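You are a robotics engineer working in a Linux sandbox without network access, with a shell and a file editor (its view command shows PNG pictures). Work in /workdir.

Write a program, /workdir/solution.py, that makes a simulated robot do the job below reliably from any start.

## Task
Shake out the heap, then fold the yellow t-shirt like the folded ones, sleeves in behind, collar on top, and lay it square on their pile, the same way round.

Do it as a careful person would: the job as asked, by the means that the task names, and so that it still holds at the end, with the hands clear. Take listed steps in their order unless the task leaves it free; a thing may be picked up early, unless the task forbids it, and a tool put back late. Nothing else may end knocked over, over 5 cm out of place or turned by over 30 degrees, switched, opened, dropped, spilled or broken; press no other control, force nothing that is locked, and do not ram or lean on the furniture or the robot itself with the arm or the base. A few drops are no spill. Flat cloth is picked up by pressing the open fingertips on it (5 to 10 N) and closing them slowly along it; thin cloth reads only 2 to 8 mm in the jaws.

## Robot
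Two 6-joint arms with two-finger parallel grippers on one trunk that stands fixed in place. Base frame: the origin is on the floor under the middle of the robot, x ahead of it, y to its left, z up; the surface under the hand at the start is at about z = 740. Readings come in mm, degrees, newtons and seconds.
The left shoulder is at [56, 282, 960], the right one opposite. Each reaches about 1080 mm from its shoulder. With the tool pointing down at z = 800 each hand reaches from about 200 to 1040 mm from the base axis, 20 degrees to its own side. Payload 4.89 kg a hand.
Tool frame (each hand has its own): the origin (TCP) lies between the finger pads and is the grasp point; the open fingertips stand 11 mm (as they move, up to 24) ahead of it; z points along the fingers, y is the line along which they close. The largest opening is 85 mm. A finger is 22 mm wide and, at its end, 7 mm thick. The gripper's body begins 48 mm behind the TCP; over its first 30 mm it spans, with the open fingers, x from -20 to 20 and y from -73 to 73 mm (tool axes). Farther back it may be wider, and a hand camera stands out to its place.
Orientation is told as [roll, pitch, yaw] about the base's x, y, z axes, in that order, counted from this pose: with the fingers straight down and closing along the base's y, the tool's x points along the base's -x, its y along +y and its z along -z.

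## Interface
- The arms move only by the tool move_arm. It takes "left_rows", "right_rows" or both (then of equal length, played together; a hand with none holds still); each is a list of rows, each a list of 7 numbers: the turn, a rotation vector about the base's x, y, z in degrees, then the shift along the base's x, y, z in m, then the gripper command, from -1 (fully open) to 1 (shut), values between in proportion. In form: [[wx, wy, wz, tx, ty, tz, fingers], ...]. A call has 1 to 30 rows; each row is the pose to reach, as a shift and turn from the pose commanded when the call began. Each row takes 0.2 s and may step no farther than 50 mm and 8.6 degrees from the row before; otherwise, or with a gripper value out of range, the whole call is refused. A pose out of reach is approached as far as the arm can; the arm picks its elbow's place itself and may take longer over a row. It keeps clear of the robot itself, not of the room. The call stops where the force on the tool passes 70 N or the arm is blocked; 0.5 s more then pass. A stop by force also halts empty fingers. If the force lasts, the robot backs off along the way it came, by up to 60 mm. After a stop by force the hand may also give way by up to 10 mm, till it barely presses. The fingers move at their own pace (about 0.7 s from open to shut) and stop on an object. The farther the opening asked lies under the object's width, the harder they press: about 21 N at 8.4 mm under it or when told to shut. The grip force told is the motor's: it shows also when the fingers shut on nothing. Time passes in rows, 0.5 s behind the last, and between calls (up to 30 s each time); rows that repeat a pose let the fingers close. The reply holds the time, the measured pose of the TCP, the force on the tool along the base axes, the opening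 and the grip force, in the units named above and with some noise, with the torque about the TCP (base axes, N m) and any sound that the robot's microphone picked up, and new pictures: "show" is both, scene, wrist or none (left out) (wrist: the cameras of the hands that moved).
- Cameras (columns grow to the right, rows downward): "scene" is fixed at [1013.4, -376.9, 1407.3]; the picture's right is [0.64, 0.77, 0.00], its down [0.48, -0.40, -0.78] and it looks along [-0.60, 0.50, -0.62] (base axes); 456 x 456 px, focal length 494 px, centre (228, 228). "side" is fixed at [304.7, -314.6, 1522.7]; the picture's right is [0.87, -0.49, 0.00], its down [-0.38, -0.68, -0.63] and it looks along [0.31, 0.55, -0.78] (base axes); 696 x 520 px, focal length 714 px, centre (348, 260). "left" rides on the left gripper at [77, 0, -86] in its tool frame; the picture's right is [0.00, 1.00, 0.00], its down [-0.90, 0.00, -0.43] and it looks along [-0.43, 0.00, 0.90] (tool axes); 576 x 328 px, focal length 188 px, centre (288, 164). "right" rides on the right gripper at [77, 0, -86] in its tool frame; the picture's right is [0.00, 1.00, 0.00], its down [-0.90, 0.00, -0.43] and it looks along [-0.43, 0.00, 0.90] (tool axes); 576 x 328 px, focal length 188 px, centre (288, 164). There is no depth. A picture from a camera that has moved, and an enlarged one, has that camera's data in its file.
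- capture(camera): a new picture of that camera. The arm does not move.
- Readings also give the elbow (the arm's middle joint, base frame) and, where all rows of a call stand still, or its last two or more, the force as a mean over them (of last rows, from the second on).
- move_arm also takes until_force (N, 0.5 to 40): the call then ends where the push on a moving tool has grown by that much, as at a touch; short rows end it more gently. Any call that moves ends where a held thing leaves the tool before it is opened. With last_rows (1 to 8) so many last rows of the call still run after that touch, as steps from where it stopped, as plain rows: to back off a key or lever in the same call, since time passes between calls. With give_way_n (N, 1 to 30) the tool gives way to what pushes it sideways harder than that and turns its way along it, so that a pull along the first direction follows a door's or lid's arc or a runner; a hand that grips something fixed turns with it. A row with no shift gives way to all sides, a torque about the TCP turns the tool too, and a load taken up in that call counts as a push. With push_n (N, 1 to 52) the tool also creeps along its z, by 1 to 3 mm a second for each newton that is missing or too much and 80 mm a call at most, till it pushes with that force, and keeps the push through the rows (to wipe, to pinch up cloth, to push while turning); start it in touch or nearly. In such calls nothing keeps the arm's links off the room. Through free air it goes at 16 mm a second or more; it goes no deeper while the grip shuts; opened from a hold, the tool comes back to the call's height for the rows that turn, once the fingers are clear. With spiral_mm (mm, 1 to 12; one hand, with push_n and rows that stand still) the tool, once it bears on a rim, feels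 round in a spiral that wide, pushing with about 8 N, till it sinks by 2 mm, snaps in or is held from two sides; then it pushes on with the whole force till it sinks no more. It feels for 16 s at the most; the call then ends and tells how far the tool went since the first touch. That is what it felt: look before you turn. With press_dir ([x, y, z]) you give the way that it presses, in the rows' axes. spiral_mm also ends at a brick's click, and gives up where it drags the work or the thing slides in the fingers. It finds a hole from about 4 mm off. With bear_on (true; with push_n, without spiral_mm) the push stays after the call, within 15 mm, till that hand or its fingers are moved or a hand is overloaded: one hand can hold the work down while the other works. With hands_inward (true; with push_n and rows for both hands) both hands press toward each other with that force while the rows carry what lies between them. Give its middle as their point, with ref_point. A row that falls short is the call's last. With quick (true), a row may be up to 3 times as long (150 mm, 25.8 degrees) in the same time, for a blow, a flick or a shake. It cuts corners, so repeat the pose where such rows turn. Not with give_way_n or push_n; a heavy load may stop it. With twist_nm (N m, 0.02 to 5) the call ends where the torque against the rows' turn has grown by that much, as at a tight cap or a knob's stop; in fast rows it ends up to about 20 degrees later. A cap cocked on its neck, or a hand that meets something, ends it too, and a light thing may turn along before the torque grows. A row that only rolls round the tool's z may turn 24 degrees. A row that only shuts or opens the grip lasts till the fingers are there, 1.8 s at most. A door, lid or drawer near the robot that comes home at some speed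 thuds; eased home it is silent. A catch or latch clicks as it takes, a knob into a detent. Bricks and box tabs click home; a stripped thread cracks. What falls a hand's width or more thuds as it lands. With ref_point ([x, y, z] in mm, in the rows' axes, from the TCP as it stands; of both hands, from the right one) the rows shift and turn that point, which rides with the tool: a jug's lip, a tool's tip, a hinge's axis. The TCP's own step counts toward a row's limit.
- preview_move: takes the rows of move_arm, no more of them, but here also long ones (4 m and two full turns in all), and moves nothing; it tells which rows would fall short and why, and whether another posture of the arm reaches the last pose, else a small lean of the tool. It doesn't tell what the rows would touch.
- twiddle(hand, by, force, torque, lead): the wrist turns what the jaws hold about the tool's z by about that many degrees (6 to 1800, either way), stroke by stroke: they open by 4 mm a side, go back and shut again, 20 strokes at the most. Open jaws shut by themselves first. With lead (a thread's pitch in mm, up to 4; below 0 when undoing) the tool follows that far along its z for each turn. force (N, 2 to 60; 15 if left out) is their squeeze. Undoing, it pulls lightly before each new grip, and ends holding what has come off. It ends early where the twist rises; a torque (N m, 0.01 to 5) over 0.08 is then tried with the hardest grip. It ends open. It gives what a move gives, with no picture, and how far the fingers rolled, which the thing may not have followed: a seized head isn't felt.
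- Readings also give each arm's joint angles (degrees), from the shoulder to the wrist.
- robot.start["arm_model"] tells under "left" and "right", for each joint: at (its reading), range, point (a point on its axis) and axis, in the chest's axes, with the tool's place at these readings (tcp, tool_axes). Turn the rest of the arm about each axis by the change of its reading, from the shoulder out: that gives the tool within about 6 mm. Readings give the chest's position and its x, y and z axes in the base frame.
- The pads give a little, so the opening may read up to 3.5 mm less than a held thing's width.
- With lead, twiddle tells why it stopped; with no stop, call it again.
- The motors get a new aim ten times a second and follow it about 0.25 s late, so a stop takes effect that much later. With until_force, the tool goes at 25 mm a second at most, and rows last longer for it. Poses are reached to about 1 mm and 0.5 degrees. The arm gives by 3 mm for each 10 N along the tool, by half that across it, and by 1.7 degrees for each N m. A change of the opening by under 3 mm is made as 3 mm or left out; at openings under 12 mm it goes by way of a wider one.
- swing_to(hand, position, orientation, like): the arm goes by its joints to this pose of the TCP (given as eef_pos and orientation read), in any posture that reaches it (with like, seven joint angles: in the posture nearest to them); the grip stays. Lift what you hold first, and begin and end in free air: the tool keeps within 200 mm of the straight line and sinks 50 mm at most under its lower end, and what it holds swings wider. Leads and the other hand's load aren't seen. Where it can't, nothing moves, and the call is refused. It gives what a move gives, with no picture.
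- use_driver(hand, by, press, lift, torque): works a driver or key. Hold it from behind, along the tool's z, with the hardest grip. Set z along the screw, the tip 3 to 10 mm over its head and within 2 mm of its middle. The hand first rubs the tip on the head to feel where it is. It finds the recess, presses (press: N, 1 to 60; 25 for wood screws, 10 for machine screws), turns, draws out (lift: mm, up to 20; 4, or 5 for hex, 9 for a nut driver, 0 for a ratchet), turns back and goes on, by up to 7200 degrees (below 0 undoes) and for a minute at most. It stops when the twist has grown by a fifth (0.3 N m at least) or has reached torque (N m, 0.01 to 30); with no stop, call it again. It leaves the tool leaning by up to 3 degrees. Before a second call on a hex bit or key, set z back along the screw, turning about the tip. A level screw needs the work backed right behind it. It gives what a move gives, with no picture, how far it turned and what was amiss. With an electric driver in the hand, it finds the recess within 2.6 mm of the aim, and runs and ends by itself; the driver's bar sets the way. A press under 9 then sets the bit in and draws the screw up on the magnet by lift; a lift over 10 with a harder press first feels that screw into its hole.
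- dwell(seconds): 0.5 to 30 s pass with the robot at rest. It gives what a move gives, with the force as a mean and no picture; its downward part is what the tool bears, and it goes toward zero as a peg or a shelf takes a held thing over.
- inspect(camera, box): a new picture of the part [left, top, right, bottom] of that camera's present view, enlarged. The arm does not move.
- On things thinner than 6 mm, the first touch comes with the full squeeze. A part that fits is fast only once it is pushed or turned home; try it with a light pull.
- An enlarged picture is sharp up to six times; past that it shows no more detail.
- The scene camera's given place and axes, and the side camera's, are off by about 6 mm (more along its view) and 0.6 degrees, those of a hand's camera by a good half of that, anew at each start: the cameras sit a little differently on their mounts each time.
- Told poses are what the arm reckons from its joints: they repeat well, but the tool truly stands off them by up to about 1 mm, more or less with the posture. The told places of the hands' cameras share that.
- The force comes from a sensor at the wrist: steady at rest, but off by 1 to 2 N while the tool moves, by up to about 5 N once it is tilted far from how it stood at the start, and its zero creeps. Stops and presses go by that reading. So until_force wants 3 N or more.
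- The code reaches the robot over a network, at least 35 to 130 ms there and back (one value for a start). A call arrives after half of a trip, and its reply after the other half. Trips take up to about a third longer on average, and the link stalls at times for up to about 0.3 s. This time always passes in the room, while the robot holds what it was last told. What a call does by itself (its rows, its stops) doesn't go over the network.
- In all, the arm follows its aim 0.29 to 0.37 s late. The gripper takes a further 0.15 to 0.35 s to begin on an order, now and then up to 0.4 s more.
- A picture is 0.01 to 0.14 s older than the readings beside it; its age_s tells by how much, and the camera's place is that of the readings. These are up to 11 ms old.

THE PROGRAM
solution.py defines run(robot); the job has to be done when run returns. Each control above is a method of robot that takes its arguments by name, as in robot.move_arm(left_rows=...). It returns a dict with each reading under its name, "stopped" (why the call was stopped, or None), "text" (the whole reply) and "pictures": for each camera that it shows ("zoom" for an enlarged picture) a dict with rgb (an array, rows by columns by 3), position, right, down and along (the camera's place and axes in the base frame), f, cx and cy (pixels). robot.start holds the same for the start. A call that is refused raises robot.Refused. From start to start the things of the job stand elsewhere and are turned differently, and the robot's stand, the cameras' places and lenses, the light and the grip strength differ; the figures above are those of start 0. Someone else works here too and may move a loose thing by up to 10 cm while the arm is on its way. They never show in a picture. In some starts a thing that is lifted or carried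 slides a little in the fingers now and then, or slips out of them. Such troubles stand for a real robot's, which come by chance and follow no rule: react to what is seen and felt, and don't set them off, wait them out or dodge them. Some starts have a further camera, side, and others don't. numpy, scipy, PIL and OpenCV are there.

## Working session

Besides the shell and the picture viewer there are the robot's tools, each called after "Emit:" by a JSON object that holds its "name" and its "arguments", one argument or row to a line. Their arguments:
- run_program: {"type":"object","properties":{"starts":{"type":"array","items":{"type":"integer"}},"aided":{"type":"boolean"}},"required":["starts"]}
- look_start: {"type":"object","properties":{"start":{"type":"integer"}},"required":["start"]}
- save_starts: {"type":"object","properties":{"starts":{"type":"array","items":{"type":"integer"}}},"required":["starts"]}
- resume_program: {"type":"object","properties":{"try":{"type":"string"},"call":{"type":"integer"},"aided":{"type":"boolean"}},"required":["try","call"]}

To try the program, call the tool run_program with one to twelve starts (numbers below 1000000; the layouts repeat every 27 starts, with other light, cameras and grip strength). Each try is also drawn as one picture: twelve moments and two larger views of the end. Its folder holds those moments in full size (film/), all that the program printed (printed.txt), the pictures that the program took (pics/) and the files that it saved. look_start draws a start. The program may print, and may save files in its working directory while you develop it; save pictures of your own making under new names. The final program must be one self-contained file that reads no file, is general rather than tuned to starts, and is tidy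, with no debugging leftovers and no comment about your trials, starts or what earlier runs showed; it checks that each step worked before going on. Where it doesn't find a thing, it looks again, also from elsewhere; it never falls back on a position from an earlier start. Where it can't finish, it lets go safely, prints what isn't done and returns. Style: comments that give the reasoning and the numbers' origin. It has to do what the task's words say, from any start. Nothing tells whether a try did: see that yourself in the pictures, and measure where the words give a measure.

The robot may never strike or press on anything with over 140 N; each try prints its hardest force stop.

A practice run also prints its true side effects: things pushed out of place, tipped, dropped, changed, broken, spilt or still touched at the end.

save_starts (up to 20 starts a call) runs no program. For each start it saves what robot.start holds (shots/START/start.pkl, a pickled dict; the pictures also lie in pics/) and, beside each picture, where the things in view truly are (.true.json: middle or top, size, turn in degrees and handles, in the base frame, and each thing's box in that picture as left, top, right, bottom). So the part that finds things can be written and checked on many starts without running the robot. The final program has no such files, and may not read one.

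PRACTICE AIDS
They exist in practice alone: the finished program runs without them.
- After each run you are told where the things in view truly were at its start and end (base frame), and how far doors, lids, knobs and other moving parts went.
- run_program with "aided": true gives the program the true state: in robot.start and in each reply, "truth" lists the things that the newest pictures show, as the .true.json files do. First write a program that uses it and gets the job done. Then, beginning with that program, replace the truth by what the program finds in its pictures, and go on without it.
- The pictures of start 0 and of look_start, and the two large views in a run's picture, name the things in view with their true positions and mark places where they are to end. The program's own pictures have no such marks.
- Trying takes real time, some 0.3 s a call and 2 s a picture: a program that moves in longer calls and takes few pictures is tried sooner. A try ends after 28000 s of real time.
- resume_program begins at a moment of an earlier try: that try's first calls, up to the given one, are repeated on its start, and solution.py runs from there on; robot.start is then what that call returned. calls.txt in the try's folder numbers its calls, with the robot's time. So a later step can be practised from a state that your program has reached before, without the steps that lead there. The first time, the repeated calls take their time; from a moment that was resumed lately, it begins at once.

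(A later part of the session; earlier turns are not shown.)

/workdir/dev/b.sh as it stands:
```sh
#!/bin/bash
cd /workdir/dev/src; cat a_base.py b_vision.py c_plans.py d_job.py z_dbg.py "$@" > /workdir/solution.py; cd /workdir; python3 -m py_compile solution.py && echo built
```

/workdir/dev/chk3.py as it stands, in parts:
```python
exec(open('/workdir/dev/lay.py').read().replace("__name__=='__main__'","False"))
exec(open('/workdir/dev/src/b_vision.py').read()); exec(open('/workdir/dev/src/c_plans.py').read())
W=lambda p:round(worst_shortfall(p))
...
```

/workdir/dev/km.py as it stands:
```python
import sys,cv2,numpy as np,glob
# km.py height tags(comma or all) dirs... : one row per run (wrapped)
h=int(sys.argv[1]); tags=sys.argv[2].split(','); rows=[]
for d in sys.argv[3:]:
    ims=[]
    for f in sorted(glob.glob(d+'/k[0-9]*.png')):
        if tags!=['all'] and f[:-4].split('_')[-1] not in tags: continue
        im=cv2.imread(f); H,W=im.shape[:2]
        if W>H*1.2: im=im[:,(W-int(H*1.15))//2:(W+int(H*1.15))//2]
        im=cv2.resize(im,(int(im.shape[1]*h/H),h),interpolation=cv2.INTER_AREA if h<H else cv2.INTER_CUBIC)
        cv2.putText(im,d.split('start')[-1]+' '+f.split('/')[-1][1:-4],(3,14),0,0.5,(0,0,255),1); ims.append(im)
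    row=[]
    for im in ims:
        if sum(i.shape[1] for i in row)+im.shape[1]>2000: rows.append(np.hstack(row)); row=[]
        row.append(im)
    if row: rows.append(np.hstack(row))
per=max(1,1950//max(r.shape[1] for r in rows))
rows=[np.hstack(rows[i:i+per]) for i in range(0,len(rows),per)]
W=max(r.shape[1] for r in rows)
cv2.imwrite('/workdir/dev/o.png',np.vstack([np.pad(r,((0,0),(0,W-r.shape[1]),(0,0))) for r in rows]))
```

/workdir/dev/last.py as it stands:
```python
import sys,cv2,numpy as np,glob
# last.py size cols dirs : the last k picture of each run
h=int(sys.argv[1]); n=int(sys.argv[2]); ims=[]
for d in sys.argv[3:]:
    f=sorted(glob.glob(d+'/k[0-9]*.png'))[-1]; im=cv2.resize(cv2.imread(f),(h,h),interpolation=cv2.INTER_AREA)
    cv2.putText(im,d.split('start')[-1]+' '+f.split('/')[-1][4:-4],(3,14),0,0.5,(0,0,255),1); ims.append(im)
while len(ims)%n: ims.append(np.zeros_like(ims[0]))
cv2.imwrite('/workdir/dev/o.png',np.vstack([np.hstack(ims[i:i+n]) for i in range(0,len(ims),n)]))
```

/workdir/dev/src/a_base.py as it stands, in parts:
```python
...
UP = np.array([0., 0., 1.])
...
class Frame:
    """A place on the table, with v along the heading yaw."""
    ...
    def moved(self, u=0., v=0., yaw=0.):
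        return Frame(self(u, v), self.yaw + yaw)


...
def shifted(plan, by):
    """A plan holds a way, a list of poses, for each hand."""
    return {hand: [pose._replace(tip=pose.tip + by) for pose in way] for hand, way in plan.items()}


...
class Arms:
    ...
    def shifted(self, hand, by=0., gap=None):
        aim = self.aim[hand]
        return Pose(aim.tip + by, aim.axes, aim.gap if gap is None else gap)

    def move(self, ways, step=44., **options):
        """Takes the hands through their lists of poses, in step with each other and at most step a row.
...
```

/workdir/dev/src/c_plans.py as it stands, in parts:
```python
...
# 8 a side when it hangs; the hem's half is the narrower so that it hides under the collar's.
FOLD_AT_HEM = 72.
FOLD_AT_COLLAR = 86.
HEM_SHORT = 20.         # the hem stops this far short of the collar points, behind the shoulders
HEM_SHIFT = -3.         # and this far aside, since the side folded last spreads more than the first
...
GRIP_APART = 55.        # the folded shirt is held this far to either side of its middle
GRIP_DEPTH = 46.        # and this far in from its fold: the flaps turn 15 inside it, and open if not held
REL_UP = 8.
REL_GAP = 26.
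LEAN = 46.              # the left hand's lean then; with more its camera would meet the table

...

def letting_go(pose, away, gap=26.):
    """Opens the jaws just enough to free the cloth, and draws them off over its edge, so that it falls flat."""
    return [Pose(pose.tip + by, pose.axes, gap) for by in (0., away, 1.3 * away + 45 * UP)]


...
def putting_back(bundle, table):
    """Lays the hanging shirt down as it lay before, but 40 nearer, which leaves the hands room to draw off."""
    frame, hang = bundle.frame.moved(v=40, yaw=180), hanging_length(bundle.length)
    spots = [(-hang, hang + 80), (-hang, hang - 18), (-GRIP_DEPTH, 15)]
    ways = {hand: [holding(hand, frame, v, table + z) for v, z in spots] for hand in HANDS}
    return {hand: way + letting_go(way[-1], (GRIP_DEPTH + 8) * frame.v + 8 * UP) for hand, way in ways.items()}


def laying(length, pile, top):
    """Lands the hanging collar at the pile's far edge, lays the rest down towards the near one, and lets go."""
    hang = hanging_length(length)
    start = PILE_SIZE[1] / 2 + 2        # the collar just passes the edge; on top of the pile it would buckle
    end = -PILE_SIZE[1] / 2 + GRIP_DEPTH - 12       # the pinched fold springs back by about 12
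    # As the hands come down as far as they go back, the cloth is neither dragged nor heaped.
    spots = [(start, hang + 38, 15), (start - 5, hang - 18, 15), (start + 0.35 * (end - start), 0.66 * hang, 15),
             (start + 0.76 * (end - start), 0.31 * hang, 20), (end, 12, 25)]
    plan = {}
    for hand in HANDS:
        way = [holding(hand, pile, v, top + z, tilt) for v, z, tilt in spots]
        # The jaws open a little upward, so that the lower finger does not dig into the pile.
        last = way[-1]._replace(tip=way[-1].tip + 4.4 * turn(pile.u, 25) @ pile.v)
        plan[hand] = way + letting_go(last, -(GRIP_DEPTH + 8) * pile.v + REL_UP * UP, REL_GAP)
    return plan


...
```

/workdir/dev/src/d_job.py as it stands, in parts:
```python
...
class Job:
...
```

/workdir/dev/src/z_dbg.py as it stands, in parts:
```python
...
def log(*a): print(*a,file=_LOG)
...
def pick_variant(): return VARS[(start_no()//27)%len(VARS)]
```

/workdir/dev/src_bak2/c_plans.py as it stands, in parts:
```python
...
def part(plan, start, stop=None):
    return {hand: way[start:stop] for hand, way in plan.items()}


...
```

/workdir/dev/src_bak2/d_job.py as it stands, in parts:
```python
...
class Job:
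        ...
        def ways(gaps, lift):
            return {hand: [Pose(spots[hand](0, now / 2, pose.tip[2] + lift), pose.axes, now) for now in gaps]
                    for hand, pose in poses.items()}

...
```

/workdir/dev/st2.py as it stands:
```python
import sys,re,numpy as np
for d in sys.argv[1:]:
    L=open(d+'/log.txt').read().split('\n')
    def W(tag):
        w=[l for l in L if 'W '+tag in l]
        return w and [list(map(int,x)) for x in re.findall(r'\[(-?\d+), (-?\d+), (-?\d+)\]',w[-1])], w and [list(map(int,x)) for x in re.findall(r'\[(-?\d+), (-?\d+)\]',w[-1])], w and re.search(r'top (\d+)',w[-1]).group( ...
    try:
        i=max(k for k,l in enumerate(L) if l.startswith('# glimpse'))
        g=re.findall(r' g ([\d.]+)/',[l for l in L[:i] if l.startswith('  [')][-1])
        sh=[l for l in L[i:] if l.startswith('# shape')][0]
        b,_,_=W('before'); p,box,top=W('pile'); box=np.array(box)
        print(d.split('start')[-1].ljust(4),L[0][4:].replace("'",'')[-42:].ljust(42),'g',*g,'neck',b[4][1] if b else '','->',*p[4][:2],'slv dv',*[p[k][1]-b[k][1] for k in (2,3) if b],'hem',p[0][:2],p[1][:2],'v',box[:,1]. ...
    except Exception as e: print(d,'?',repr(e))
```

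Emit:
{"name": "run_program", "arguments": {
  "starts": [160,161,162,163,164,167,170,172,174,180,184,185],
  "aided": true
}}

```text
start 160: the program ran to its end; ended at 225 s after 103 calls; force stops 0; side effects: none; picture: runs/062_start160/film.png
truly, at the start (base frame, mm): yellow t-shirt middle [622.0, -55.0, 742.0], its own corners (two of the hem, then the upper outer ends) [[586.0, -338.0, 742.0], [342.0, -111.0, 742.0], [516.0, 201.0, 743.0], [885.0, -143.0, 743.0]], the middle of its top edge [760.0, 93.0, 742.0], 100% lying open; folded green t-shirt middle [855.0, -397.0, 771.0], turned -68.0 degrees; folded blue t-shirt middle [863.0, -398.0, 750.0], turned -70.0 degrees
truly, at the end (base frame, mm): yellow t-shirt middle [836.0, -402.0, 796.0], its own corners (two of the hem, then the upper outer ends) [[890.0, -353.0, 787.0], [911.0, -423.0, 791.0], [884.0, -333.0, 800.0], [888.0, -433.0, 793.0]], the middle of its top edge [957.0, -349.0, 781.0], 29% lying open; folded green t-shirt middle [850.0, -395.0, 771.0], turned -70.0 degrees; folded blue t-shirt middle [857.0, -396.0, 750.0], turned -70.0 degrees
Measured: the shirt lies within 11 mm of the edges of the pile, 21 mm of its size and 3 degrees of its direction, and sticks out by 4 mm
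Done: the shirt lies folded on the pile.

start 161: the program ran to its end; ended at 185 s after 94 calls; force stops 0; side effects: none; picture: runs/062_start161/film.png
truly, at the start (base frame, mm): yellow t-shirt middle [588.0, 11.0, 742.0], its own corners (two of the hem, then the upper outer ends) [[549.0, -272.0, 742.0], [307.0, -43.0, 742.0], [484.0, 268.0, 743.0], [850.0, -80.0, 743.0]], the middle of its top edge [727.0, 158.0, 742.0], 100% lying open; folded green t-shirt middle [786.0, -349.0, 771.0], turned -42.0 degrees; folded blue t-shirt middle [799.0, -344.0, 750.0], turned -44.0 degrees
truly, at the end (base frame, mm): yellow t-shirt middle [778.0, -365.0, 795.0], its own corners (two of the hem, then the upper outer ends) [[811.0, -287.0, 788.0], [855.0, -330.0, 785.0], [787.0, -299.0, 800.0], [839.0, -366.0, 799.0]], the middle of its top edge [869.0, -278.0, 783.0], 29% lying open; folded green t-shirt middle [786.0, -349.0, 771.0], turned -42.0 degrees; folded blue t-shirt middle [799.0, -344.0, 750.0], turned -44.0 degrees
Measured: the shirt lies within 14 mm of the edges of the pile, 23 mm of its size and 3 degrees of its direction, and sticks out by 4 mm
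Done: the shirt lies folded on the pile.

start 162: the program ran to its end; ended at 211 s after 104 calls; force stops 0; side effects: none; picture: runs/062_start162/film.png
truly, at the start (base frame, mm): yellow t-shirt middle [579.0, -50.0, 742.0], its own corners (two of the hem, then the upper outer ends) [[529.0, -331.0, 742.0], [297.0, -92.0, 742.0], [486.0, 211.0, 743.0], [837.0, -151.0, 743.0]], the middle of its top edge [725.0, 91.0, 742.0], 100% lying open; folded green t-shirt middle [763.0, -405.0, 771.0], turned -34.0 degrees; folded blue t-shirt middle [772.0, -395.0, 750.0], turned -37.0 degrees
truly, at the end (base frame, mm): yellow t-shirt middle [758.0, -405.0, 795.0], its own corners (two of the hem, then the upper outer ends) [[781.0, -326.0, 785.0], [839.0, -364.0, 786.0], [754.0, -334.0, 798.0], [817.0, -393.0, 796.0]], the middle of its top edge [834.0, -309.0, 780.0], 28% lying open; folded green t-shirt middle [762.0, -403.0, 771.0], turned -37.0 degrees; folded blue t-shirt middle [771.0, -392.0, 750.0], turned -37.0 degrees
Measured: the shirt lies within 12 mm of the edges of the pile, 11 mm of its size and 1 degrees of its direction, and sticks out by 2 mm
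Done: the shirt lies folded on the pile.

start 163: the program ran to its end; ended at 215 s after 102 calls; force stops 0; side effects: none; picture: runs/062_start163/film.png
truly, at the start (base frame, mm): yellow t-shirt middle [613.0, 6.0, 742.0], its own corners (two of the hem, then the upper outer ends) [[553.0, -274.0, 742.0], [329.0, -27.0, 742.0], [528.0, 269.0, 743.0], [866.0, -105.0, 742.0]], the middle of its top edge [763.0, 142.0, 742.0], 100% lying open; folded green t-shirt middle [789.0, -350.0, 771.0], turned -32.0 degrees; folded blue t-shirt middle [798.0, -340.0, 750.0], turned -35.0 degrees
truly, at the end (base frame, mm): yellow t-shirt middle [782.0, -352.0, 795.0], its own corners (two of the hem, then the upper outer ends) [[792.0, -256.0, 785.0], [858.0, -306.0, 785.0], [760.0, -286.0, 805.0], [846.0, -335.0, 794.0]], the middle of its top edge [847.0, -247.0, 779.0], 28% lying open; folded green t-shirt middle [786.0, -348.0, 771.0], turned -34.0 degrees; folded blue t-shirt middle [794.0, -337.0, 750.0], turned -34.0 degrees
Measured: the shirt lies within 9 mm of the edges of the pile, 10 mm of its size and 2 degrees of its direction, and sticks out by 1 mm
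Done: the shirt lies folded on the pile.

start 164: the program ran to its end; ended at 214 s after 102 calls; force stops 0; side effects: none; picture: runs/062_start164/film.png
truly, at the start (base frame, mm): yellow t-shirt middle [574.0, -29.0, 742.0], its own corners (two of the hem, then the upper outer ends) [[562.0, -314.0, 742.0], [300.0, -109.0, 742.0], [446.0, 217.0, 743.0], [843.0, -94.0, 743.0]], the middle of its top edge [699.0, 131.0, 742.0], 100% lying open; folded green t-shirt middle [793.0, -417.0, 771.0], turned -30.0 degrees; folded blue t-shirt middle [801.0, -407.0, 750.0], turned -33.0 degrees
truly, at the end (base frame, mm): yellow t-shirt middle [791.0, -418.0, 795.0], its own corners (two of the hem, then the upper outer ends) [[789.0, -323.0, 792.0], [868.0, -366.0, 788.0], [768.0, -364.0, 805.0], [851.0, -408.0, 798.0]], the middle of its top edge [861.0, -317.0, 782.0], 29% lying open; folded green t-shirt middle [793.0, -410.0, 771.0], turned -33.0 degrees; folded blue t-shirt middle [801.0, -400.0, 750.0], turned -33.0 degrees
Measured: the shirt lies within 11 mm of the edges of the pile, 16 mm of its size and 3 degrees of its direction, and sticks out by 4 mm
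Done: the shirt lies folded on the pile.

start 167: the program ran to its end; ended at 208 s after 106 calls; force stops 0; side effects: none; picture: runs/062_start167/film.png
truly, at the start (base frame, mm): yellow t-shirt middle [631.0, 20.0, 742.0], its own corners (two of the hem, then the upper outer ends) [[607.0, -264.0, 742.0], [354.0, -48.0, 742.0], [513.0, 271.0, 743.0], [897.0, -57.0, 743.0]], the middle of its top edge [762.0, 174.0, 742.0], 100% lying open; folded green t-shirt middle [876.0, -352.0, 771.0], turned -45.0 degrees; folded blue t-shirt middle [890.0, -350.0, 750.0], turned -47.0 degrees
truly, at the end (base frame, mm): yellow t-shirt middle [863.0, -368.0, 797.0], its own corners (two of the hem, then the upper outer ends) [[895.0, -287.0, 786.0], [928.0, -341.0, 786.0], [867.0, -299.0, 809.0], [921.0, -378.0, 802.0]], the middle of its top edge [962.0, -295.0, 783.0], 28% lying open; folded green t-shirt middle [869.0, -354.0, 771.0], turned -47.0 degrees; folded blue t-shirt middle [882.0, -351.0, 750.0], turned -47.0 degrees
Measured: the shirt lies within 11 mm of the edges of the pile, 17 mm of its size and 3 degrees of its direction, and sticks out by 5 mm
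Done: the shirt lies folded on the pile.

start 170: the program ran to its end; ended at 220 s after 104 calls; force stops 0; side effects: none; picture: runs/062_start170/film.png
truly, at the start (base frame, mm): yellow t-shirt middle [653.0, -30.0, 742.0], its own corners (two of the hem, then the upper outer ends) [[606.0, -312.0, 742.0], [371.0, -75.0, 742.0], [556.0, 229.0, 743.0], [912.0, -129.0, 743.0]], the middle of its top edge [797.0, 112.0, 742.0], 100% lying open; folded green t-shirt middle [898.0, -391.0, 771.0], turned -49.0 degrees; folded blue t-shirt middle [914.0, -393.0, 750.0], turned -52.0 degrees
truly, at the end (base frame, mm): yellow t-shirt middle [884.0, -397.0, 796.0], its own corners (two of the hem, then the upper outer ends) [[921.0, -331.0, 785.0], [954.0, -399.0, 803.0], [887.0, -328.0, 808.0], [948.0, -406.0, 802.0]], the middle of its top edge [989.0, -321.0, 774.0], 28% lying open; folded green t-shirt middle [891.0, -391.0, 771.0], turned -51.0 degrees; folded blue t-shirt middle [906.0, -392.0, 750.0], turned -51.0 degrees
Measured: the shirt lies within 11 mm of the edges of the pile, 11 mm of its size and 1 degrees of its direction, and sticks out by 3 mm
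Done: the shirt lies folded on the pile.

start 172: the program ran to its end; ended at 211 s after 102 calls; force stops 0; side effects: none; picture: runs/062_start172/film.png
truly, at the start (base frame, mm): yellow t-shirt middle [611.0, 7.0, 742.0], its own corners (two of the hem, then the upper outer ends) [[583.0, -277.0, 742.0], [333.0, -57.0, 742.0], [497.0, 260.0, 743.0], [876.0, -73.0, 743.0]], the middle of its top edge [745.0, 160.0, 742.0], 100% lying open; folded green t-shirt middle [831.0, -405.0, 771.0], turned -33.0 degrees; folded blue t-shirt middle [840.0, -395.0, 750.0], turned -35.0 degrees
truly, at the end (base frame, mm): yellow t-shirt middle [829.0, -414.0, 796.0], its own corners (two of the hem, then the upper outer ends) [[841.0, -334.0, 785.0], [888.0, -384.0, 802.0], [826.0, -342.0, 800.0], [892.0, -402.0, 797.0]], the middle of its top edge [915.0, -319.0, 779.0], 29% lying open; folded green t-shirt middle [829.0, -402.0, 771.0], turned -35.0 degrees; folded blue t-shirt middle [837.0, -391.0, 750.0], turned -35.0 degrees
Measured: the shirt lies within 13 mm of the edges of the pile, 16 mm of its size and 2 degrees of its direction, and sticks out by 4 mm
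Done: the shirt lies folded on the pile.

start 174: the program ran to its end; ended at 217 s after 103 calls; force stops 0; side effects: none; picture: runs/062_start174/film.png
truly, at the start (base frame, mm): yellow t-shirt middle [671.0, -33.0, 742.0], its own corners (two of the hem, then the upper outer ends) [[621.0, -314.0, 742.0], [389.0, -75.0, 742.0], [578.0, 228.0, 743.0], [929.0, -135.0, 743.0]], the middle of its top edge [817.0, 108.0, 742.0], 100% lying open; folded green t-shirt middle [882.0, -359.0, 771.0], turned -59.0 degrees; folded blue t-shirt middle [896.0, -362.0, 750.0], turned -61.0 degrees
truly, at the end (base frame, mm): yellow t-shirt middle [872.0, -362.0, 795.0], its own corners (two of the hem, then the upper outer ends) [[923.0, -301.0, 784.0], [949.0, -348.0, 796.0], [886.0, -303.0, 804.0], [927.0, -368.0, 798.0]], the middle of its top edge [980.0, -304.0, 781.0], 29% lying open; folded green t-shirt middle [877.0, -358.0, 771.0], turned -60.0 degrees; folded blue t-shirt middle [889.0, -360.0, 750.0], turned -61.0 degrees
Measured: the shirt lies within 14 mm of the edges of the pile, 11 mm of its size and 0 degrees of its direction, and sticks out by 4 mm
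Done: the shirt lies folded on the pile.

start 180: the program ran to its end; ended at 217 s after 102 calls; force stops 0; side effects: none; picture: runs/062_start180/film.png
truly, at the start (base frame, mm): yellow t-shirt middle [620.0, -117.0, 742.0], its own corners (two of the hem, then the upper outer ends) [[560.0, -397.0, 742.0], [336.0, -150.0, 742.0], [535.0, 146.0, 743.0], [874.0, -227.0, 743.0]], the middle of its top edge [770.0, 19.0, 742.0], 100% lying open; folded green t-shirt middle [876.0, -505.0, 771.0], turned -35.0 degrees
truly, at the end (base frame, mm): yellow t-shirt middle [875.0, -505.0, 795.0], its own corners (two of the hem, then the upper outer ends) [[914.0, -413.0, 793.0], [957.0, -439.0, 788.0], [850.0, -445.0, 801.0], [943.0, -511.0, 795.0]], the middle of its top edge [942.0, -416.0, 785.0], 25% lying open; folded green t-shirt middle [880.0, -490.0, 771.0], turned -37.0 degrees; folded blue t-shirt middle [888.0, -482.0, 750.0], turned -37.0 degrees
Measured: the shirt lies within 5 mm of the edges of the pile, 6 mm of its size and 0 degrees of its direction, and sticks out by 2 mm
Done: the shirt lies folded on the pile.

start 184: the program ran to its end; ended at 192 s after 94 calls; force stops 0; side effects: none; picture: runs/062_start184/film.png
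truly, at the start (base frame, mm): yellow t-shirt middle [641.0, 28.0, 742.0], its own corners (two of the hem, then the upper outer ends) [[613.0, -256.0, 742.0], [363.0, -36.0, 742.0], [527.0, 281.0, 743.0], [907.0, -52.0, 743.0]], the middle of its top edge [775.0, 180.0, 742.0], 100% lying open; folded green t-shirt middle [823.0, -303.0, 771.0], turned -44.0 degrees; folded blue t-shirt middle [836.0, -300.0, 750.0], turned -47.0 degrees
truly, at the end (base frame, mm): yellow t-shirt middle [820.0, -307.0, 794.0], its own corners (two of the hem, then the upper outer ends) [[850.0, -232.0, 785.0], [903.0, -282.0, 786.0], [823.0, -254.0, 801.0], [897.0, -300.0, 795.0]], the middle of its top edge [909.0, -219.0, 771.0], 28% lying open; folded green t-shirt middle [823.0, -303.0, 771.0], turned -44.0 degrees; folded blue t-shirt middle [836.0, -300.0, 750.0], turned -47.0 degrees
Measured: the shirt lies within 14 mm of the edges of the pile, 14 mm of its size and 0 degrees of its direction, and sticks out by 2 mm
Done: the shirt lies folded on the pile.

start 185: the program ran to its end; ended at 214 s after 102 calls; force stops 0; side effects: none; picture: runs/062_start185/film.png
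truly, at the start (base frame, mm): yellow t-shirt middle [635.0, -119.0, 742.0], its own corners (two of the hem, then the upper outer ends) [[574.0, -398.0, 742.0], [351.0, -151.0, 742.0], [551.0, 145.0, 743.0], [889.0, -230.0, 743.0]], the middle of its top edge [785.0, 16.0, 742.0], 100% lying open
truly, at the end (base frame, mm): yellow t-shirt middle [879.0, -491.0, 796.0], its own corners (two of the hem, then the upper outer ends) [[863.0, -388.0, 783.0], [939.0, -448.0, 786.0], [862.0, -428.0, 799.0], [940.0, -479.0, 797.0]], the middle of its top edge [958.0, -391.0, 778.0], 29% lying open; folded green t-shirt middle [883.0, -483.0, 771.0], turned -35.0 degrees; folded blue t-shirt middle [890.0, -473.0, 750.0], turned -35.0 degrees
Measured: the shirt lies within 11 mm of the edges of the pile, 11 mm of its size and 0 degrees of its direction, and sticks out by 2 mm
Done: the shirt lies folded on the pile.
```

```bash
cd /workdir; R=$(ls -d runs/062_* | sort -t t -k3 -n); python3 dev/st2.py $R | cut -c1-4,48-; python3 dev/km.py 330 pile $R
```

```text
160  g 8.4 7.6 neck 118 -> -8 119 slv dv 1 2 hem [-29, 54] [45, 50] v -114 top 817 246 [178.1 186.5] b 4
161  g 6.4 7.3 neck 112 -> 16 110 slv dv 0 1 hem [-22, 65] [40, 62] v -124 top 814 243 [172.5 195.8] b 4
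162  g 6.4 7.2 neck 118 -> -1 118 slv dv 2 2 hem [-33, 73] [36, 78] v -108 top 813 237 [172.2 201.9] b 2
163  g 7.2 7.2 neck 120 -> -8 120 slv dv 1 1 hem [-49, 82] [33, 77] v -106 top 816 237 [166.8 193.4] b 1
164  g 7.2 7.2 neck 115 -> 6 116 slv dv 1 1 hem [-54, 74] [37, 78] v -101 top 816 240 [175.3 209.3] b 4
167  g 6.8 7.9 neck 110 -> 19 111 slv dv 2 2 hem [-34, 69] [29, 55] v -114 top 819 240 [172.  195.4] b 4
170  g 7.2 7.2 neck 121 -> 9 121 slv dv 1 3 hem [-27, 64] [46, 45] v -106 top 818 239 [173.1 181.1] b 2
172  g 6.3 7.8 neck 118 -> 23 118 slv dv 3 2 hem [-31, 65] [36, 50] v -109 top 817 242 [173.8 194.6] b 3
174  g 6.5 7.6 neck 118 -> 4 119 slv dv 1 1 hem [-27, 71] [27, 70] v -105 top 817 237 [171.3 197.6] b 3
180  g 7.1 7.6 neck 96 -> 1 96 slv dv 3 0 hem [-23, 84] [28, 88] v -108 top 816 223 [169.6 184.4] b 2
184  g 7.2 6.9 neck 124 -> 5 122 slv dv 2 2 hem [-29, 72] [44, 72] v -103 top 817 241 [173.  192.4] b 1
185  g 5.3 6.4 neck 120 -> 9 120 slv dv 2 3 hem [-74, 69] [24, 63] v -103 top 820 237 [178.  206.3] b 1
```

View /workdir/dev/o.png

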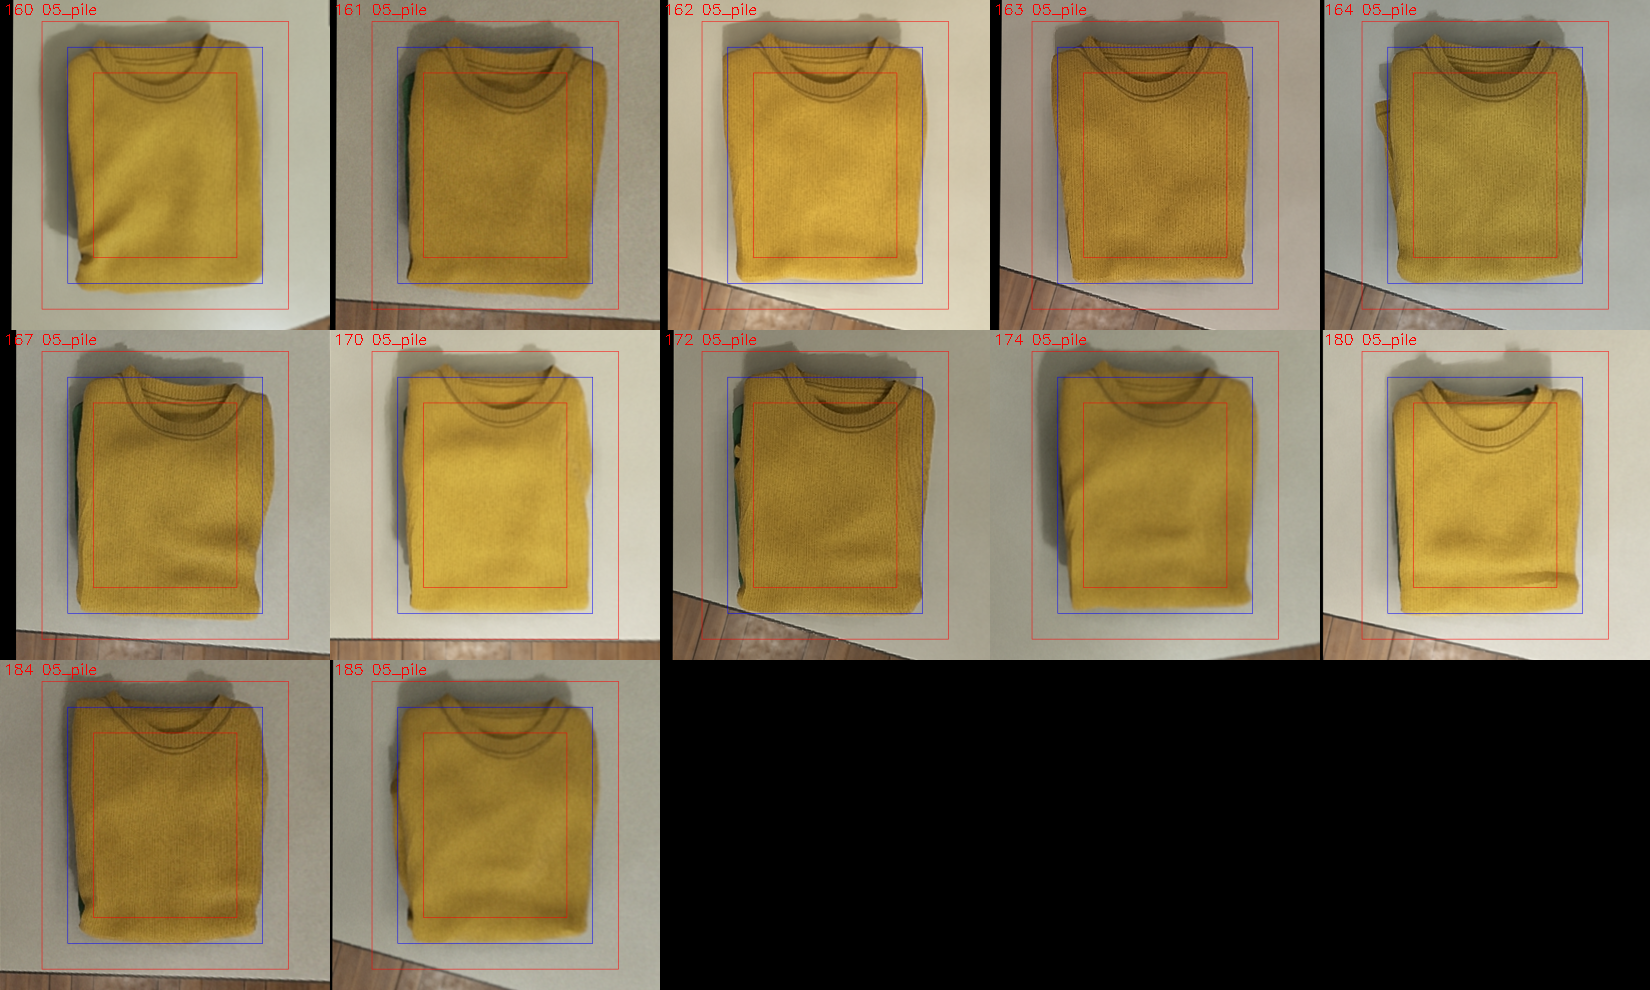

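```bash
cd /workdir; python3 - <<'E'
p='dev/src/c_plans.py'
s=open(p).read()
s=s.replace("REL_UP = 8.\nREL_GAP = 26.\n","")
s=s.replace("""        plan[hand] = way + letting_go(last, -(GRIP_DEPTH + 8) * pile.v + REL_UP * UP, REL_GAP)""",
"""        # Opened less, they drag the shirt; drawn off higher, they do not smooth the pinch's crease out.
        plan[hand] = way + letting_go(last, -(GRIP_DEPTH + 8) * pile.v + 7 * UP, 35.)""")
s=s.replace("letting_go(way[-1], (GRIP_DEPTH + 8) * frame.v + 8 * UP) for hand, way in ways.items()}","letting_go(way[-1], (GRIP_DEPTH + 8) * frame.v + 7 * UP, 35.) for hand, way in ways.items()}")
s=s.replace("GRIP_DEPTH = 46. ","GRIP_DEPTH = 41. ").replace("FOLD_AT_HEM = 72.","FOLD_AT_HEM = 73.").replace("HEM_SHORT = 20. ","HEM_SHORT = 11. ")
s=s.replace("def letting_go(pose, away, gap=26.):","def letting_go(pose, away, gap):")
open(p,'w').write(s)
E
cat > dev/src/t17.py <<'E'
VARS=[dict(f=k) for k in ('thin','glimpse','slipside','moved','pilemoved','slipshake')]
ONCE={'n':0}
def once(k):
    if pick_variant()['f']==k and not ONCE['n']: ONCE['n']=1; log('# FAULT',k); return True
_h=Job.holds
Job.holds=lambda self,least=1.5: False if least>2 and once('thin') else _h(self,least)
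_g=Job.glimpse_pile
Job.glimpse_pile=lambda self: False if once('glimpse') else _g(self)
_c=Job.carry
def _carry(self,plan,step=44.,**o):
    n=len(plan['left'])
    if (sys._getframe(3).f_code.co_name=='fold_right' and once('slipside')) or (o.get('quick') and once('slipshake')):
        _c(self,part(plan,0,n//3),step,**o)
        self.arms.move({'left':[self.arms.shifted('left',0.,30.)]*5+[self.arms.shifted('left',40*UP,30.)]+[self.arms.shifted('left',40*UP,0.)]*5})
        return _c(self,part(plan,n//3),step,**o)
    return _c(self,plan,step,**o)
import sys
Job.carry=_carry
_s=Job.see_flat
def _see(self,outline):
    fit=_s(self,outline)
    if sys._getframe(1).f_code.co_name=='fold_left' and once('moved'):
        d=np.array([30.,-45.]); self.last_seen=(self.last_seen[0]+d,self.last_seen[1]); fit=fit._replace(frame=Frame(fit.frame.origin[:2]+d,fit.frame.yaw))
    return fit
Job.see_flat=_see
_p=Job.push
def _push(self,goal):
    if once('pilemoved'): self.pile=self.pile.moved(u=-70); goal=goal-70*self.pile.u
    return _p(self,goal)
Job.push=_push
E
dev/b.sh t17.py
```

```text
built
```

Emit:
{"name": "run_program", "arguments": {
  "starts": [165,193,221,249,272,306],
  "aided": true
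}}

```text
start 165: the program ran to its end; ended at 234 s after 112 calls; force stops 0; side effects: none; picture: runs/063_start165/film.png
truly, at the start (base frame, mm): yellow t-shirt middle [643.0, 23.0, 742.0], its own corners (two of the hem, then the upper outer ends) [[591.0, -257.0, 742.0], [361.0, -16.0, 742.0], [552.0, 285.0, 743.0], [900.0, -80.0, 743.0]], the middle of its top edge [790.0, 163.0, 742.0], 100% lying open; folded green t-shirt middle [796.0, -370.0, 771.0], turned -42.0 degrees; folded blue t-shirt middle [809.0, -365.0, 750.0], turned -44.0 degrees
truly, at the end (base frame, mm): yellow t-shirt middle [782.0, -376.0, 795.0], its own corners (two of the hem, then the upper outer ends) [[817.0, -290.0, 786.0], [870.0, -332.0, 786.0], [768.0, -311.0, 800.0], [842.0, -381.0, 792.0]], the middle of its top edge [864.0, -287.0, 783.0], 27% lying open; folded green t-shirt middle [791.0, -371.0, 771.0], turned -43.0 degrees; folded blue t-shirt middle [804.0, -365.0, 750.0], turned -44.0 degrees
Looking again: the fingers did not catch all layers of the fold
Measured: the shirt lies within 8 mm of the edges of the pile, 14 mm of its size and 2 degrees of its direction, and sticks out by 2 mm
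Done: the shirt lies folded on the pile.

start 193: the program ran to its end; ended at 247 s after 117 calls; force stops 0; side effects: none; picture: runs/063_start193/film.png
truly, at the start (base frame, mm): yellow t-shirt middle [645.0, -82.0, 742.0], its own corners (two of the hem, then the upper outer ends) [[601.0, -364.0, 742.0], [364.0, -130.0, 742.0], [545.0, 177.0, 743.0], [905.0, -177.0, 742.0]], the middle of its top edge [787.0, 63.0, 742.0], 100% lying open; folded green t-shirt middle [807.0, -448.0, 771.0], turned -44.0 degrees; folded blue t-shirt middle [819.0, -445.0, 750.0], turned -46.0 degrees
truly, at the end (base frame, mm): yellow t-shirt middle [804.0, -454.0, 797.0], its own corners (two of the hem, then the upper outer ends) [[815.0, -345.0, 791.0], [890.0, -442.0, 794.0], [807.0, -394.0, 795.0], [869.0, -467.0, 811.0]], the middle of its top edge [909.0, -390.0, 781.0], 28% lying open; folded green t-shirt middle [803.0, -446.0, 771.0], turned -46.0 degrees; folded blue t-shirt middle [815.0, -443.0, 750.0], turned -46.0 degrees
Looking again: the pile is no longer where the hands reach it
Measured: the shirt lies within 13 mm of the edges of the pile, 24 mm of its size and 0 degrees of its direction, and sticks out by 6 mm
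Done: the shirt lies folded on the pile.

start 221: the program ran to its end; ended at 116 s after 57 calls; force stops 0; side effects: none; picture: runs/063_start221/film.png
truly, at the start (base frame, mm): yellow t-shirt middle [631.0, 20.0, 742.0], its own corners (two of the hem, then the upper outer ends) [[607.0, -264.0, 742.0], [354.0, -48.0, 742.0], [513.0, 271.0, 743.0], [897.0, -57.0, 743.0]], the middle of its top edge [762.0, 174.0, 742.0], 100% lying open; folded green t-shirt middle [876.0, -352.0, 771.0], turned -45.0 degrees; folded blue t-shirt middle [890.0, -350.0, 750.0], turned -47.0 degrees
truly, at the end (base frame, mm): yellow t-shirt middle [589.0, 26.0, 747.0], its own corners (two of the hem, then the upper outer ends) [[441.0, -137.0, 757.0], [429.0, -118.0, 755.0], [688.0, 93.0, 757.0], [714.0, 19.0, 764.0]], the middle of its top edge [712.0, 185.0, 742.0], 57% lying open
Looking again: the cloth slipped out of the fingers
Stopped: the shirt does not lie with just its left side folded in
Not done: folding its right side in, folding its hem up, laying it neatly on the pile

start 249: the program ran to its end; ended at 222 s after 107 calls; force stops 0; side effects: none; picture: runs/063_start249/film.png
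truly, at the start (base frame, mm): yellow t-shirt middle [656.0, -30.0, 742.0], its own corners (two of the hem, then the upper outer ends) [[606.0, -311.0, 742.0], [374.0, -73.0, 742.0], [562.0, 230.0, 743.0], [914.0, -131.0, 743.0]], the middle of its top edge [801.0, 111.0, 742.0], 100% lying open; folded green t-shirt middle [893.0, -380.0, 771.0], turned -38.0 degrees; folded blue t-shirt middle [904.0, -371.0, 750.0], turned -40.0 degrees
truly, at the end (base frame, mm): yellow t-shirt middle [884.0, -387.0, 794.0], its own corners (two of the hem, then the upper outer ends) [[914.0, -303.0, 785.0], [960.0, -344.0, 785.0], [870.0, -325.0, 804.0], [942.0, -389.0, 792.0]], the middle of its top edge [970.0, -292.0, 778.0], 28% lying open; folded green t-shirt middle [889.0, -377.0, 771.0], turned -39.0 degrees; folded blue t-shirt middle [898.0, -369.0, 750.0], turned -40.0 degrees
Looking again: the shirt is no longer where it was seen
Measured: the shirt lies within 13 mm of the edges of the pile, 13 mm of its size and 0 degrees of its direction, and sticks out by 3 mm
Done: the shirt lies folded on the pile.

start 272: the program ran to its end; ended at 225 s after 109 calls; force stops 0; side effects: none; picture: runs/063_start272/film.png
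truly, at the start (base frame, mm): yellow t-shirt middle [574.0, -29.0, 742.0], its own corners (two of the hem, then the upper outer ends) [[562.0, -314.0, 742.0], [300.0, -109.0, 742.0], [446.0, 217.0, 743.0], [843.0, -94.0, 743.0]], the middle of its top edge [699.0, 131.0, 742.0], 100% lying open; folded green t-shirt middle [793.0, -417.0, 771.0], turned -30.0 degrees; folded blue t-shirt middle [801.0, -407.0, 750.0], turned -33.0 degrees
truly, at the end (base frame, mm): yellow t-shirt middle [789.0, -419.0, 797.0], its own corners (two of the hem, then the upper outer ends) [[795.0, -329.0, 784.0], [857.0, -373.0, 788.0], [773.0, -350.0, 805.0], [846.0, -397.0, 796.0]], the middle of its top edge [869.0, -319.0, 782.0], 28% lying open; folded green t-shirt middle [792.0, -408.0, 771.0], turned -32.0 degrees; folded blue t-shirt middle [800.0, -398.0, 750.0], turned -33.0 degrees
Looking again: the fingers met something beside the pile
Measured: the shirt lies within 12 mm of the edges of the pile, 14 mm of its size and 1 degrees of its direction, and sticks out by 2 mm
Done: the shirt lies folded on the pile.

start 306: the program ran to its end; ended at 96 s after 43 calls; force stops 0; side effects: none; picture: runs/063_start306/film.png
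truly, at the start (base frame, mm): yellow t-shirt middle [622.0, -125.0, 742.0], its own corners (two of the hem, then the upper outer ends) [[556.0, -403.0, 742.0], [338.0, -152.0, 742.0], [543.0, 140.0, 743.0], [873.0, -241.0, 742.0]], the middle of its top edge [775.0, 7.0, 742.0], 100% lying open; folded green t-shirt middle [850.0, -467.0, 771.0], turned -51.0 degrees; folded blue t-shirt middle [867.0, -471.0, 750.0], turned -54.0 degrees
truly, at the end (base frame, mm): yellow t-shirt middle [696.0, -117.0, 749.0], its own corners (two of the hem, then the upper outer ends) [[694.0, -228.0, 773.0], [565.0, -181.0, 745.0], [529.0, 95.0, 742.0], [880.0, -241.0, 741.0]], the middle of its top edge [777.0, 4.0, 742.0], 60% lying open; folded green t-shirt middle [850.0, -467.0, 771.0], turned -51.0 degrees; folded blue t-shirt middle [867.0, -471.0, 750.0], turned -54.0 degrees
Looking again: the cloth slipped out of the fingers
Looking again: the fingers did not catch the cloth
Looking again: the fingers did not catch the cloth
Stopped: it did not work in 3 tries
Not done: shaking the shirt out, folding its left side in, folding its right side in, folding its hem up, laying it neatly on the pile
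```

```bash
cd /workdir; R=$(ls -d runs/063_* | sort -t t -k3 -n); grep -H FAULT runs/063_*/log.txt; python3 dev/last.py 330 3 $R
```

```text
runs/063_start165/log.txt:# FAULT thin
runs/063_start193/log.txt:# FAULT glimpse
runs/063_start221/log.txt:# FAULT slipside
runs/063_start249/log.txt:# FAULT moved
runs/063_start272/log.txt:# FAULT pilemoved
runs/063_start306/log.txt:# FAULT slipshakeTraceback (most recent call last):
  File "/workdir/dev/last.py", line 5, in <module>
    f=sorted(glob.glob(d+'/k[0-9]*.png'))[-1]; im=cv2.resize(cv2.imread(f),(h,h),interpolation=cv2.INTER_AREA)
      ~~~~~~~~~~~~~~~~~~~~~~~~~~~~~~~~~~~^^^^
IndexError: list index out of range
```

```bash
cd /workdir; python3 - <<'E'
import cv2,glob,numpy as np
ims=[]
for d in ('runs/063_start221','runs/063_start306'):
    fs=sorted(glob.glob(d+'/pics/*_right.png'))
    sel=[fs[-1]] if '221' in d else [fs[-5],fs[-1]]
    for f in sel: ims.append(cv2.resize(cv2.imread(f)[:210,140:440],None,fx=1.7,fy=1.7))
cv2.imwrite('dev/o.png',np.hstack(ims))
E
tail -32 runs/063_start306/log.txt | cut -c1-210
```

```text
  [  37r  32.0s] n=14 ok=True  | l tip [ 363.7 -146.2  792.5] miss 0.6 F [-0.5  0.9 -0.3] g 44.4/0.1 sf -262 | r tip [ 567.6 -378.8  792.7] miss 0.8 F [ 0.4 -0.3  0. ] g 43.7/0.0 sf -112
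# unmoved 1.00
  [  40r  33.4s] n=3 ok=True  | l tip [ 364.  -146.1  745.4] miss 0.9 F [0.3 0.2 0. ] g 44.9/0.1 sf -268 | r tip [ 567.8 -378.9  745.8] miss 0.9 F [0.  0.  0.9] g 43.7/0.0 sf -404
  [  58r  36.5s] n=12 ok=True {'push_n': 6, 'press_dir': [0, 0, -1]} | l tip [ 378.5 -162.9  742.4] miss 3.7 F [-1.   1.5  6. ] g 3.2/35.9 sf -250 | r tip [ 553.5 -362.7  742.3] miss 4.0 F [ 0.9 -1.6  5.2] g 3.
  [  84r  39.4s] n=11 ok=True  | l tip [545.2 -16.4 969.9] miss 3.2 F [ 0.1  0.1 -1.2] g 3.2/35.7 sf -196 | r tip [ 719.  -215.1  970.9] miss 2.5 F [ 0.5 -0.1 -0.8] g 3.2/38.2 sf -162
# FAULT slipshake
  [  98r  40.9s] n=4 ok=True {'quick': True} | l tip [544.5 -16.7 973.1] miss 0.6 F [ 0.6  0.8 -0.9] g 3.2/35.7 sf -196 | r tip [ 719.1 -216.5  973.4] miss 0.7 F [-0.2 -0.3  0.1] g 3.2/38.6 sf -162
  [ 128r  44.8s] n=11 ok=True  | l tip [ 544.6  -17.  1013.1] miss 0.3 F [-0.2  0.1 -1.4] g 0.0/34.0 sf -177
  [ 149r  47.5s] n=10 ok=True {'quick': True} | l tip [545.5 -16.4 973.2] miss 0.4 F [-0.2  1.  -0.5] g 0.0/34.0 sf -196 | r tip [ 720.4 -216.1  973. ] miss 0.8 F [-0.1 -0.3 -0.7] g 3.2/38.7 sf -162
  [ 212r  56.6s] n=21 ok=True {'until_force': 6} | l tip [546.  -16.4 765.5] miss 0.5 F [ 0.6  0.6 -0.4] g 0.0/33.5 sf -201 | r tip [ 720.2 -216.1  765. ] miss 0.2 F [-0.1  0.2  0.6] g 3.2/38.1 sf -165
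  [ 224r  59.9s] n=13 ok=True  | l tip [546.  -16.5 889.9] miss 0.5 F [ 0.2  0.6 -0.4] g 85.1/0.0 sf -235 | r tip [ 720.4 -216.   889.5] miss 0.6 F [-0.1 -0.1 -0.8] g 85.1/0.0 sf -197
  [ 226r  63.0s] n=12 ok=True  | l tip [430.2 329.3 949.7] miss 0.8 F [0.  0.3 0. ] g 85.1/0.1 sf -235 | r tip [ 604.7 -140.6 1183.2] miss 0.2 F [-0.1 -0.2 -0.2] g 85.1/0.1 sf -115
# shirt (frame=F(465.3,-308.1,45.4) share=0.55 cover=0.41 error=8.08) True
  [ 229r  64.8s] n=4 ok=True  | l tip [429.8 330.5 950.6] miss 0.8 F [ 0.8  0.1 -0.3] g 85.1/0.0 sf -450 | r tip [ 612.5 -158.6 1182.7] miss 0.6 F [0.7 0.3 0.1] g 85.1/0.0 sf -114
# shirt (frame=F(465.0,-307.8,45.3) share=0.55 cover=0.42 error=8.13) True
# depth 0.00
# depth 0.00
  [ 232r  69.0s] n=16 ok=True  | l tip [ 392.9 -201.6  792.7] miss 0.8 F [-0.1  0.2 -0.9] g 43.9/0.0 sf -201 | r tip [ 572.3 -379.4  792.8] miss 0.5 F [ 0.1  0.1 -0.1] g 43.9/0.1 sf -117
# unmoved 1.00
  [ 234r  70.3s] n=3 ok=True  | l tip [ 393.1 -201.6  745.6] miss 0.8 F [ 0.2  0.3 -0.6] g 43.9/0.0 sf -206 | r tip [ 573.  -379.   746.1] miss 0.5 F [-0.1 -0.3  0. ] g 43.9/0.0 sf -398
  [ 236r  74.1s] n=12 ok=True {'push_n': 6, 'press_dir': [0, 0, -1]} | l tip [ 408.2 -215.9  740.3] miss 5.8 F [-2.5  3.3  5.5] g 0.5/0.0 sf -188 | r tip [ 558.2 -364.   739.9] miss 6.4 F [ 2.3 -3.6  6. ] g 0.0
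  [ 239r  77.6s] n=14 ok=True  | l tip [ 408.8 -216.5  887.9] miss 2.3 F [ 0.2  0.2 -0.5] g 85.1/0.1 sf -164 | r tip [ 556.7 -363.2  887.6] miss 3.0 F [-0.3 -0.6 -0.8] g 85.1/0.0 sf -380
  [ 242r  81.5s] n=16 ok=True  | l tip [430.4 329.2 947.5] miss 2.7 F [ 0.5  0.5 -0.7] g 85.1/0.1 sf -164 | r tip [ 612.  -157.8 1179.6] miss 3.7 F [ 0.1 -1.1 -0.6] g 85.1/0.1 sf -115
# shirt (frame=F(464.8,-307.4,45.2) share=0.55 cover=0.42 error=8.10) True
# depth 0.00
# depth 0.00
  [ 245r  85.8s] n=16 ok=True  | l tip [ 392.6 -200.   792.7] miss 0.6 F [ 0.   0.5 -0.8] g 43.9/0.1 sf -201 | r tip [ 572.2 -378.9  793.4] miss 0.4 F [ 0.1 -0.3  0.3] g 43.9/0.1 sf -117
# unmoved 1.00
  [ 247r  87.2s] n=3 ok=True  | l tip [ 393.1 -200.5  746.2] miss 0.5 F [-0.7  0.4 -0.4] g 43.9/0.1 sf -206 | r tip [ 572.3 -378.6  747.1] miss 1.1 F [ 0.1 -0.5  0.1] g 43.9/0.1 sf -399
  [ 249r  90.3s] n=12 ok=True {'push_n': 6, 'press_dir': [0, 0, -1]} | l tip [ 407.4 -215.   739.9] miss 6.3 F [-3.2  4.7  7.3] g 0.0/26.4 sf -188 | r tip [ 556.2 -363.8  739.7] miss 6.4 F [-2.  -1.3  9.7] g 0.
  [ 251r  93.8s] n=14 ok=True  | l tip [ 408.3 -215.5  887.6] miss 2.7 F [-0.1  0.7 -0.9] g 84.9/0.2 sf -164 | r tip [ 555.9 -363.6  886.4] miss 3.7 F [ 0.  -0.1 -0.6] g 85.1/0.1 sf -381
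  [ 253r  95.5s] n=5 ok=True  | l tip [ 408.3 -215.5  887.5] miss 2.8 F [ 0.1  1.  -0.8] g 84.9/0.1 sf -163 | r tip [ 556.  -363.6  886.3] miss 3.8 F [-0.2 -0.3 -0.2] g 85.1/0.1 sf -379
```

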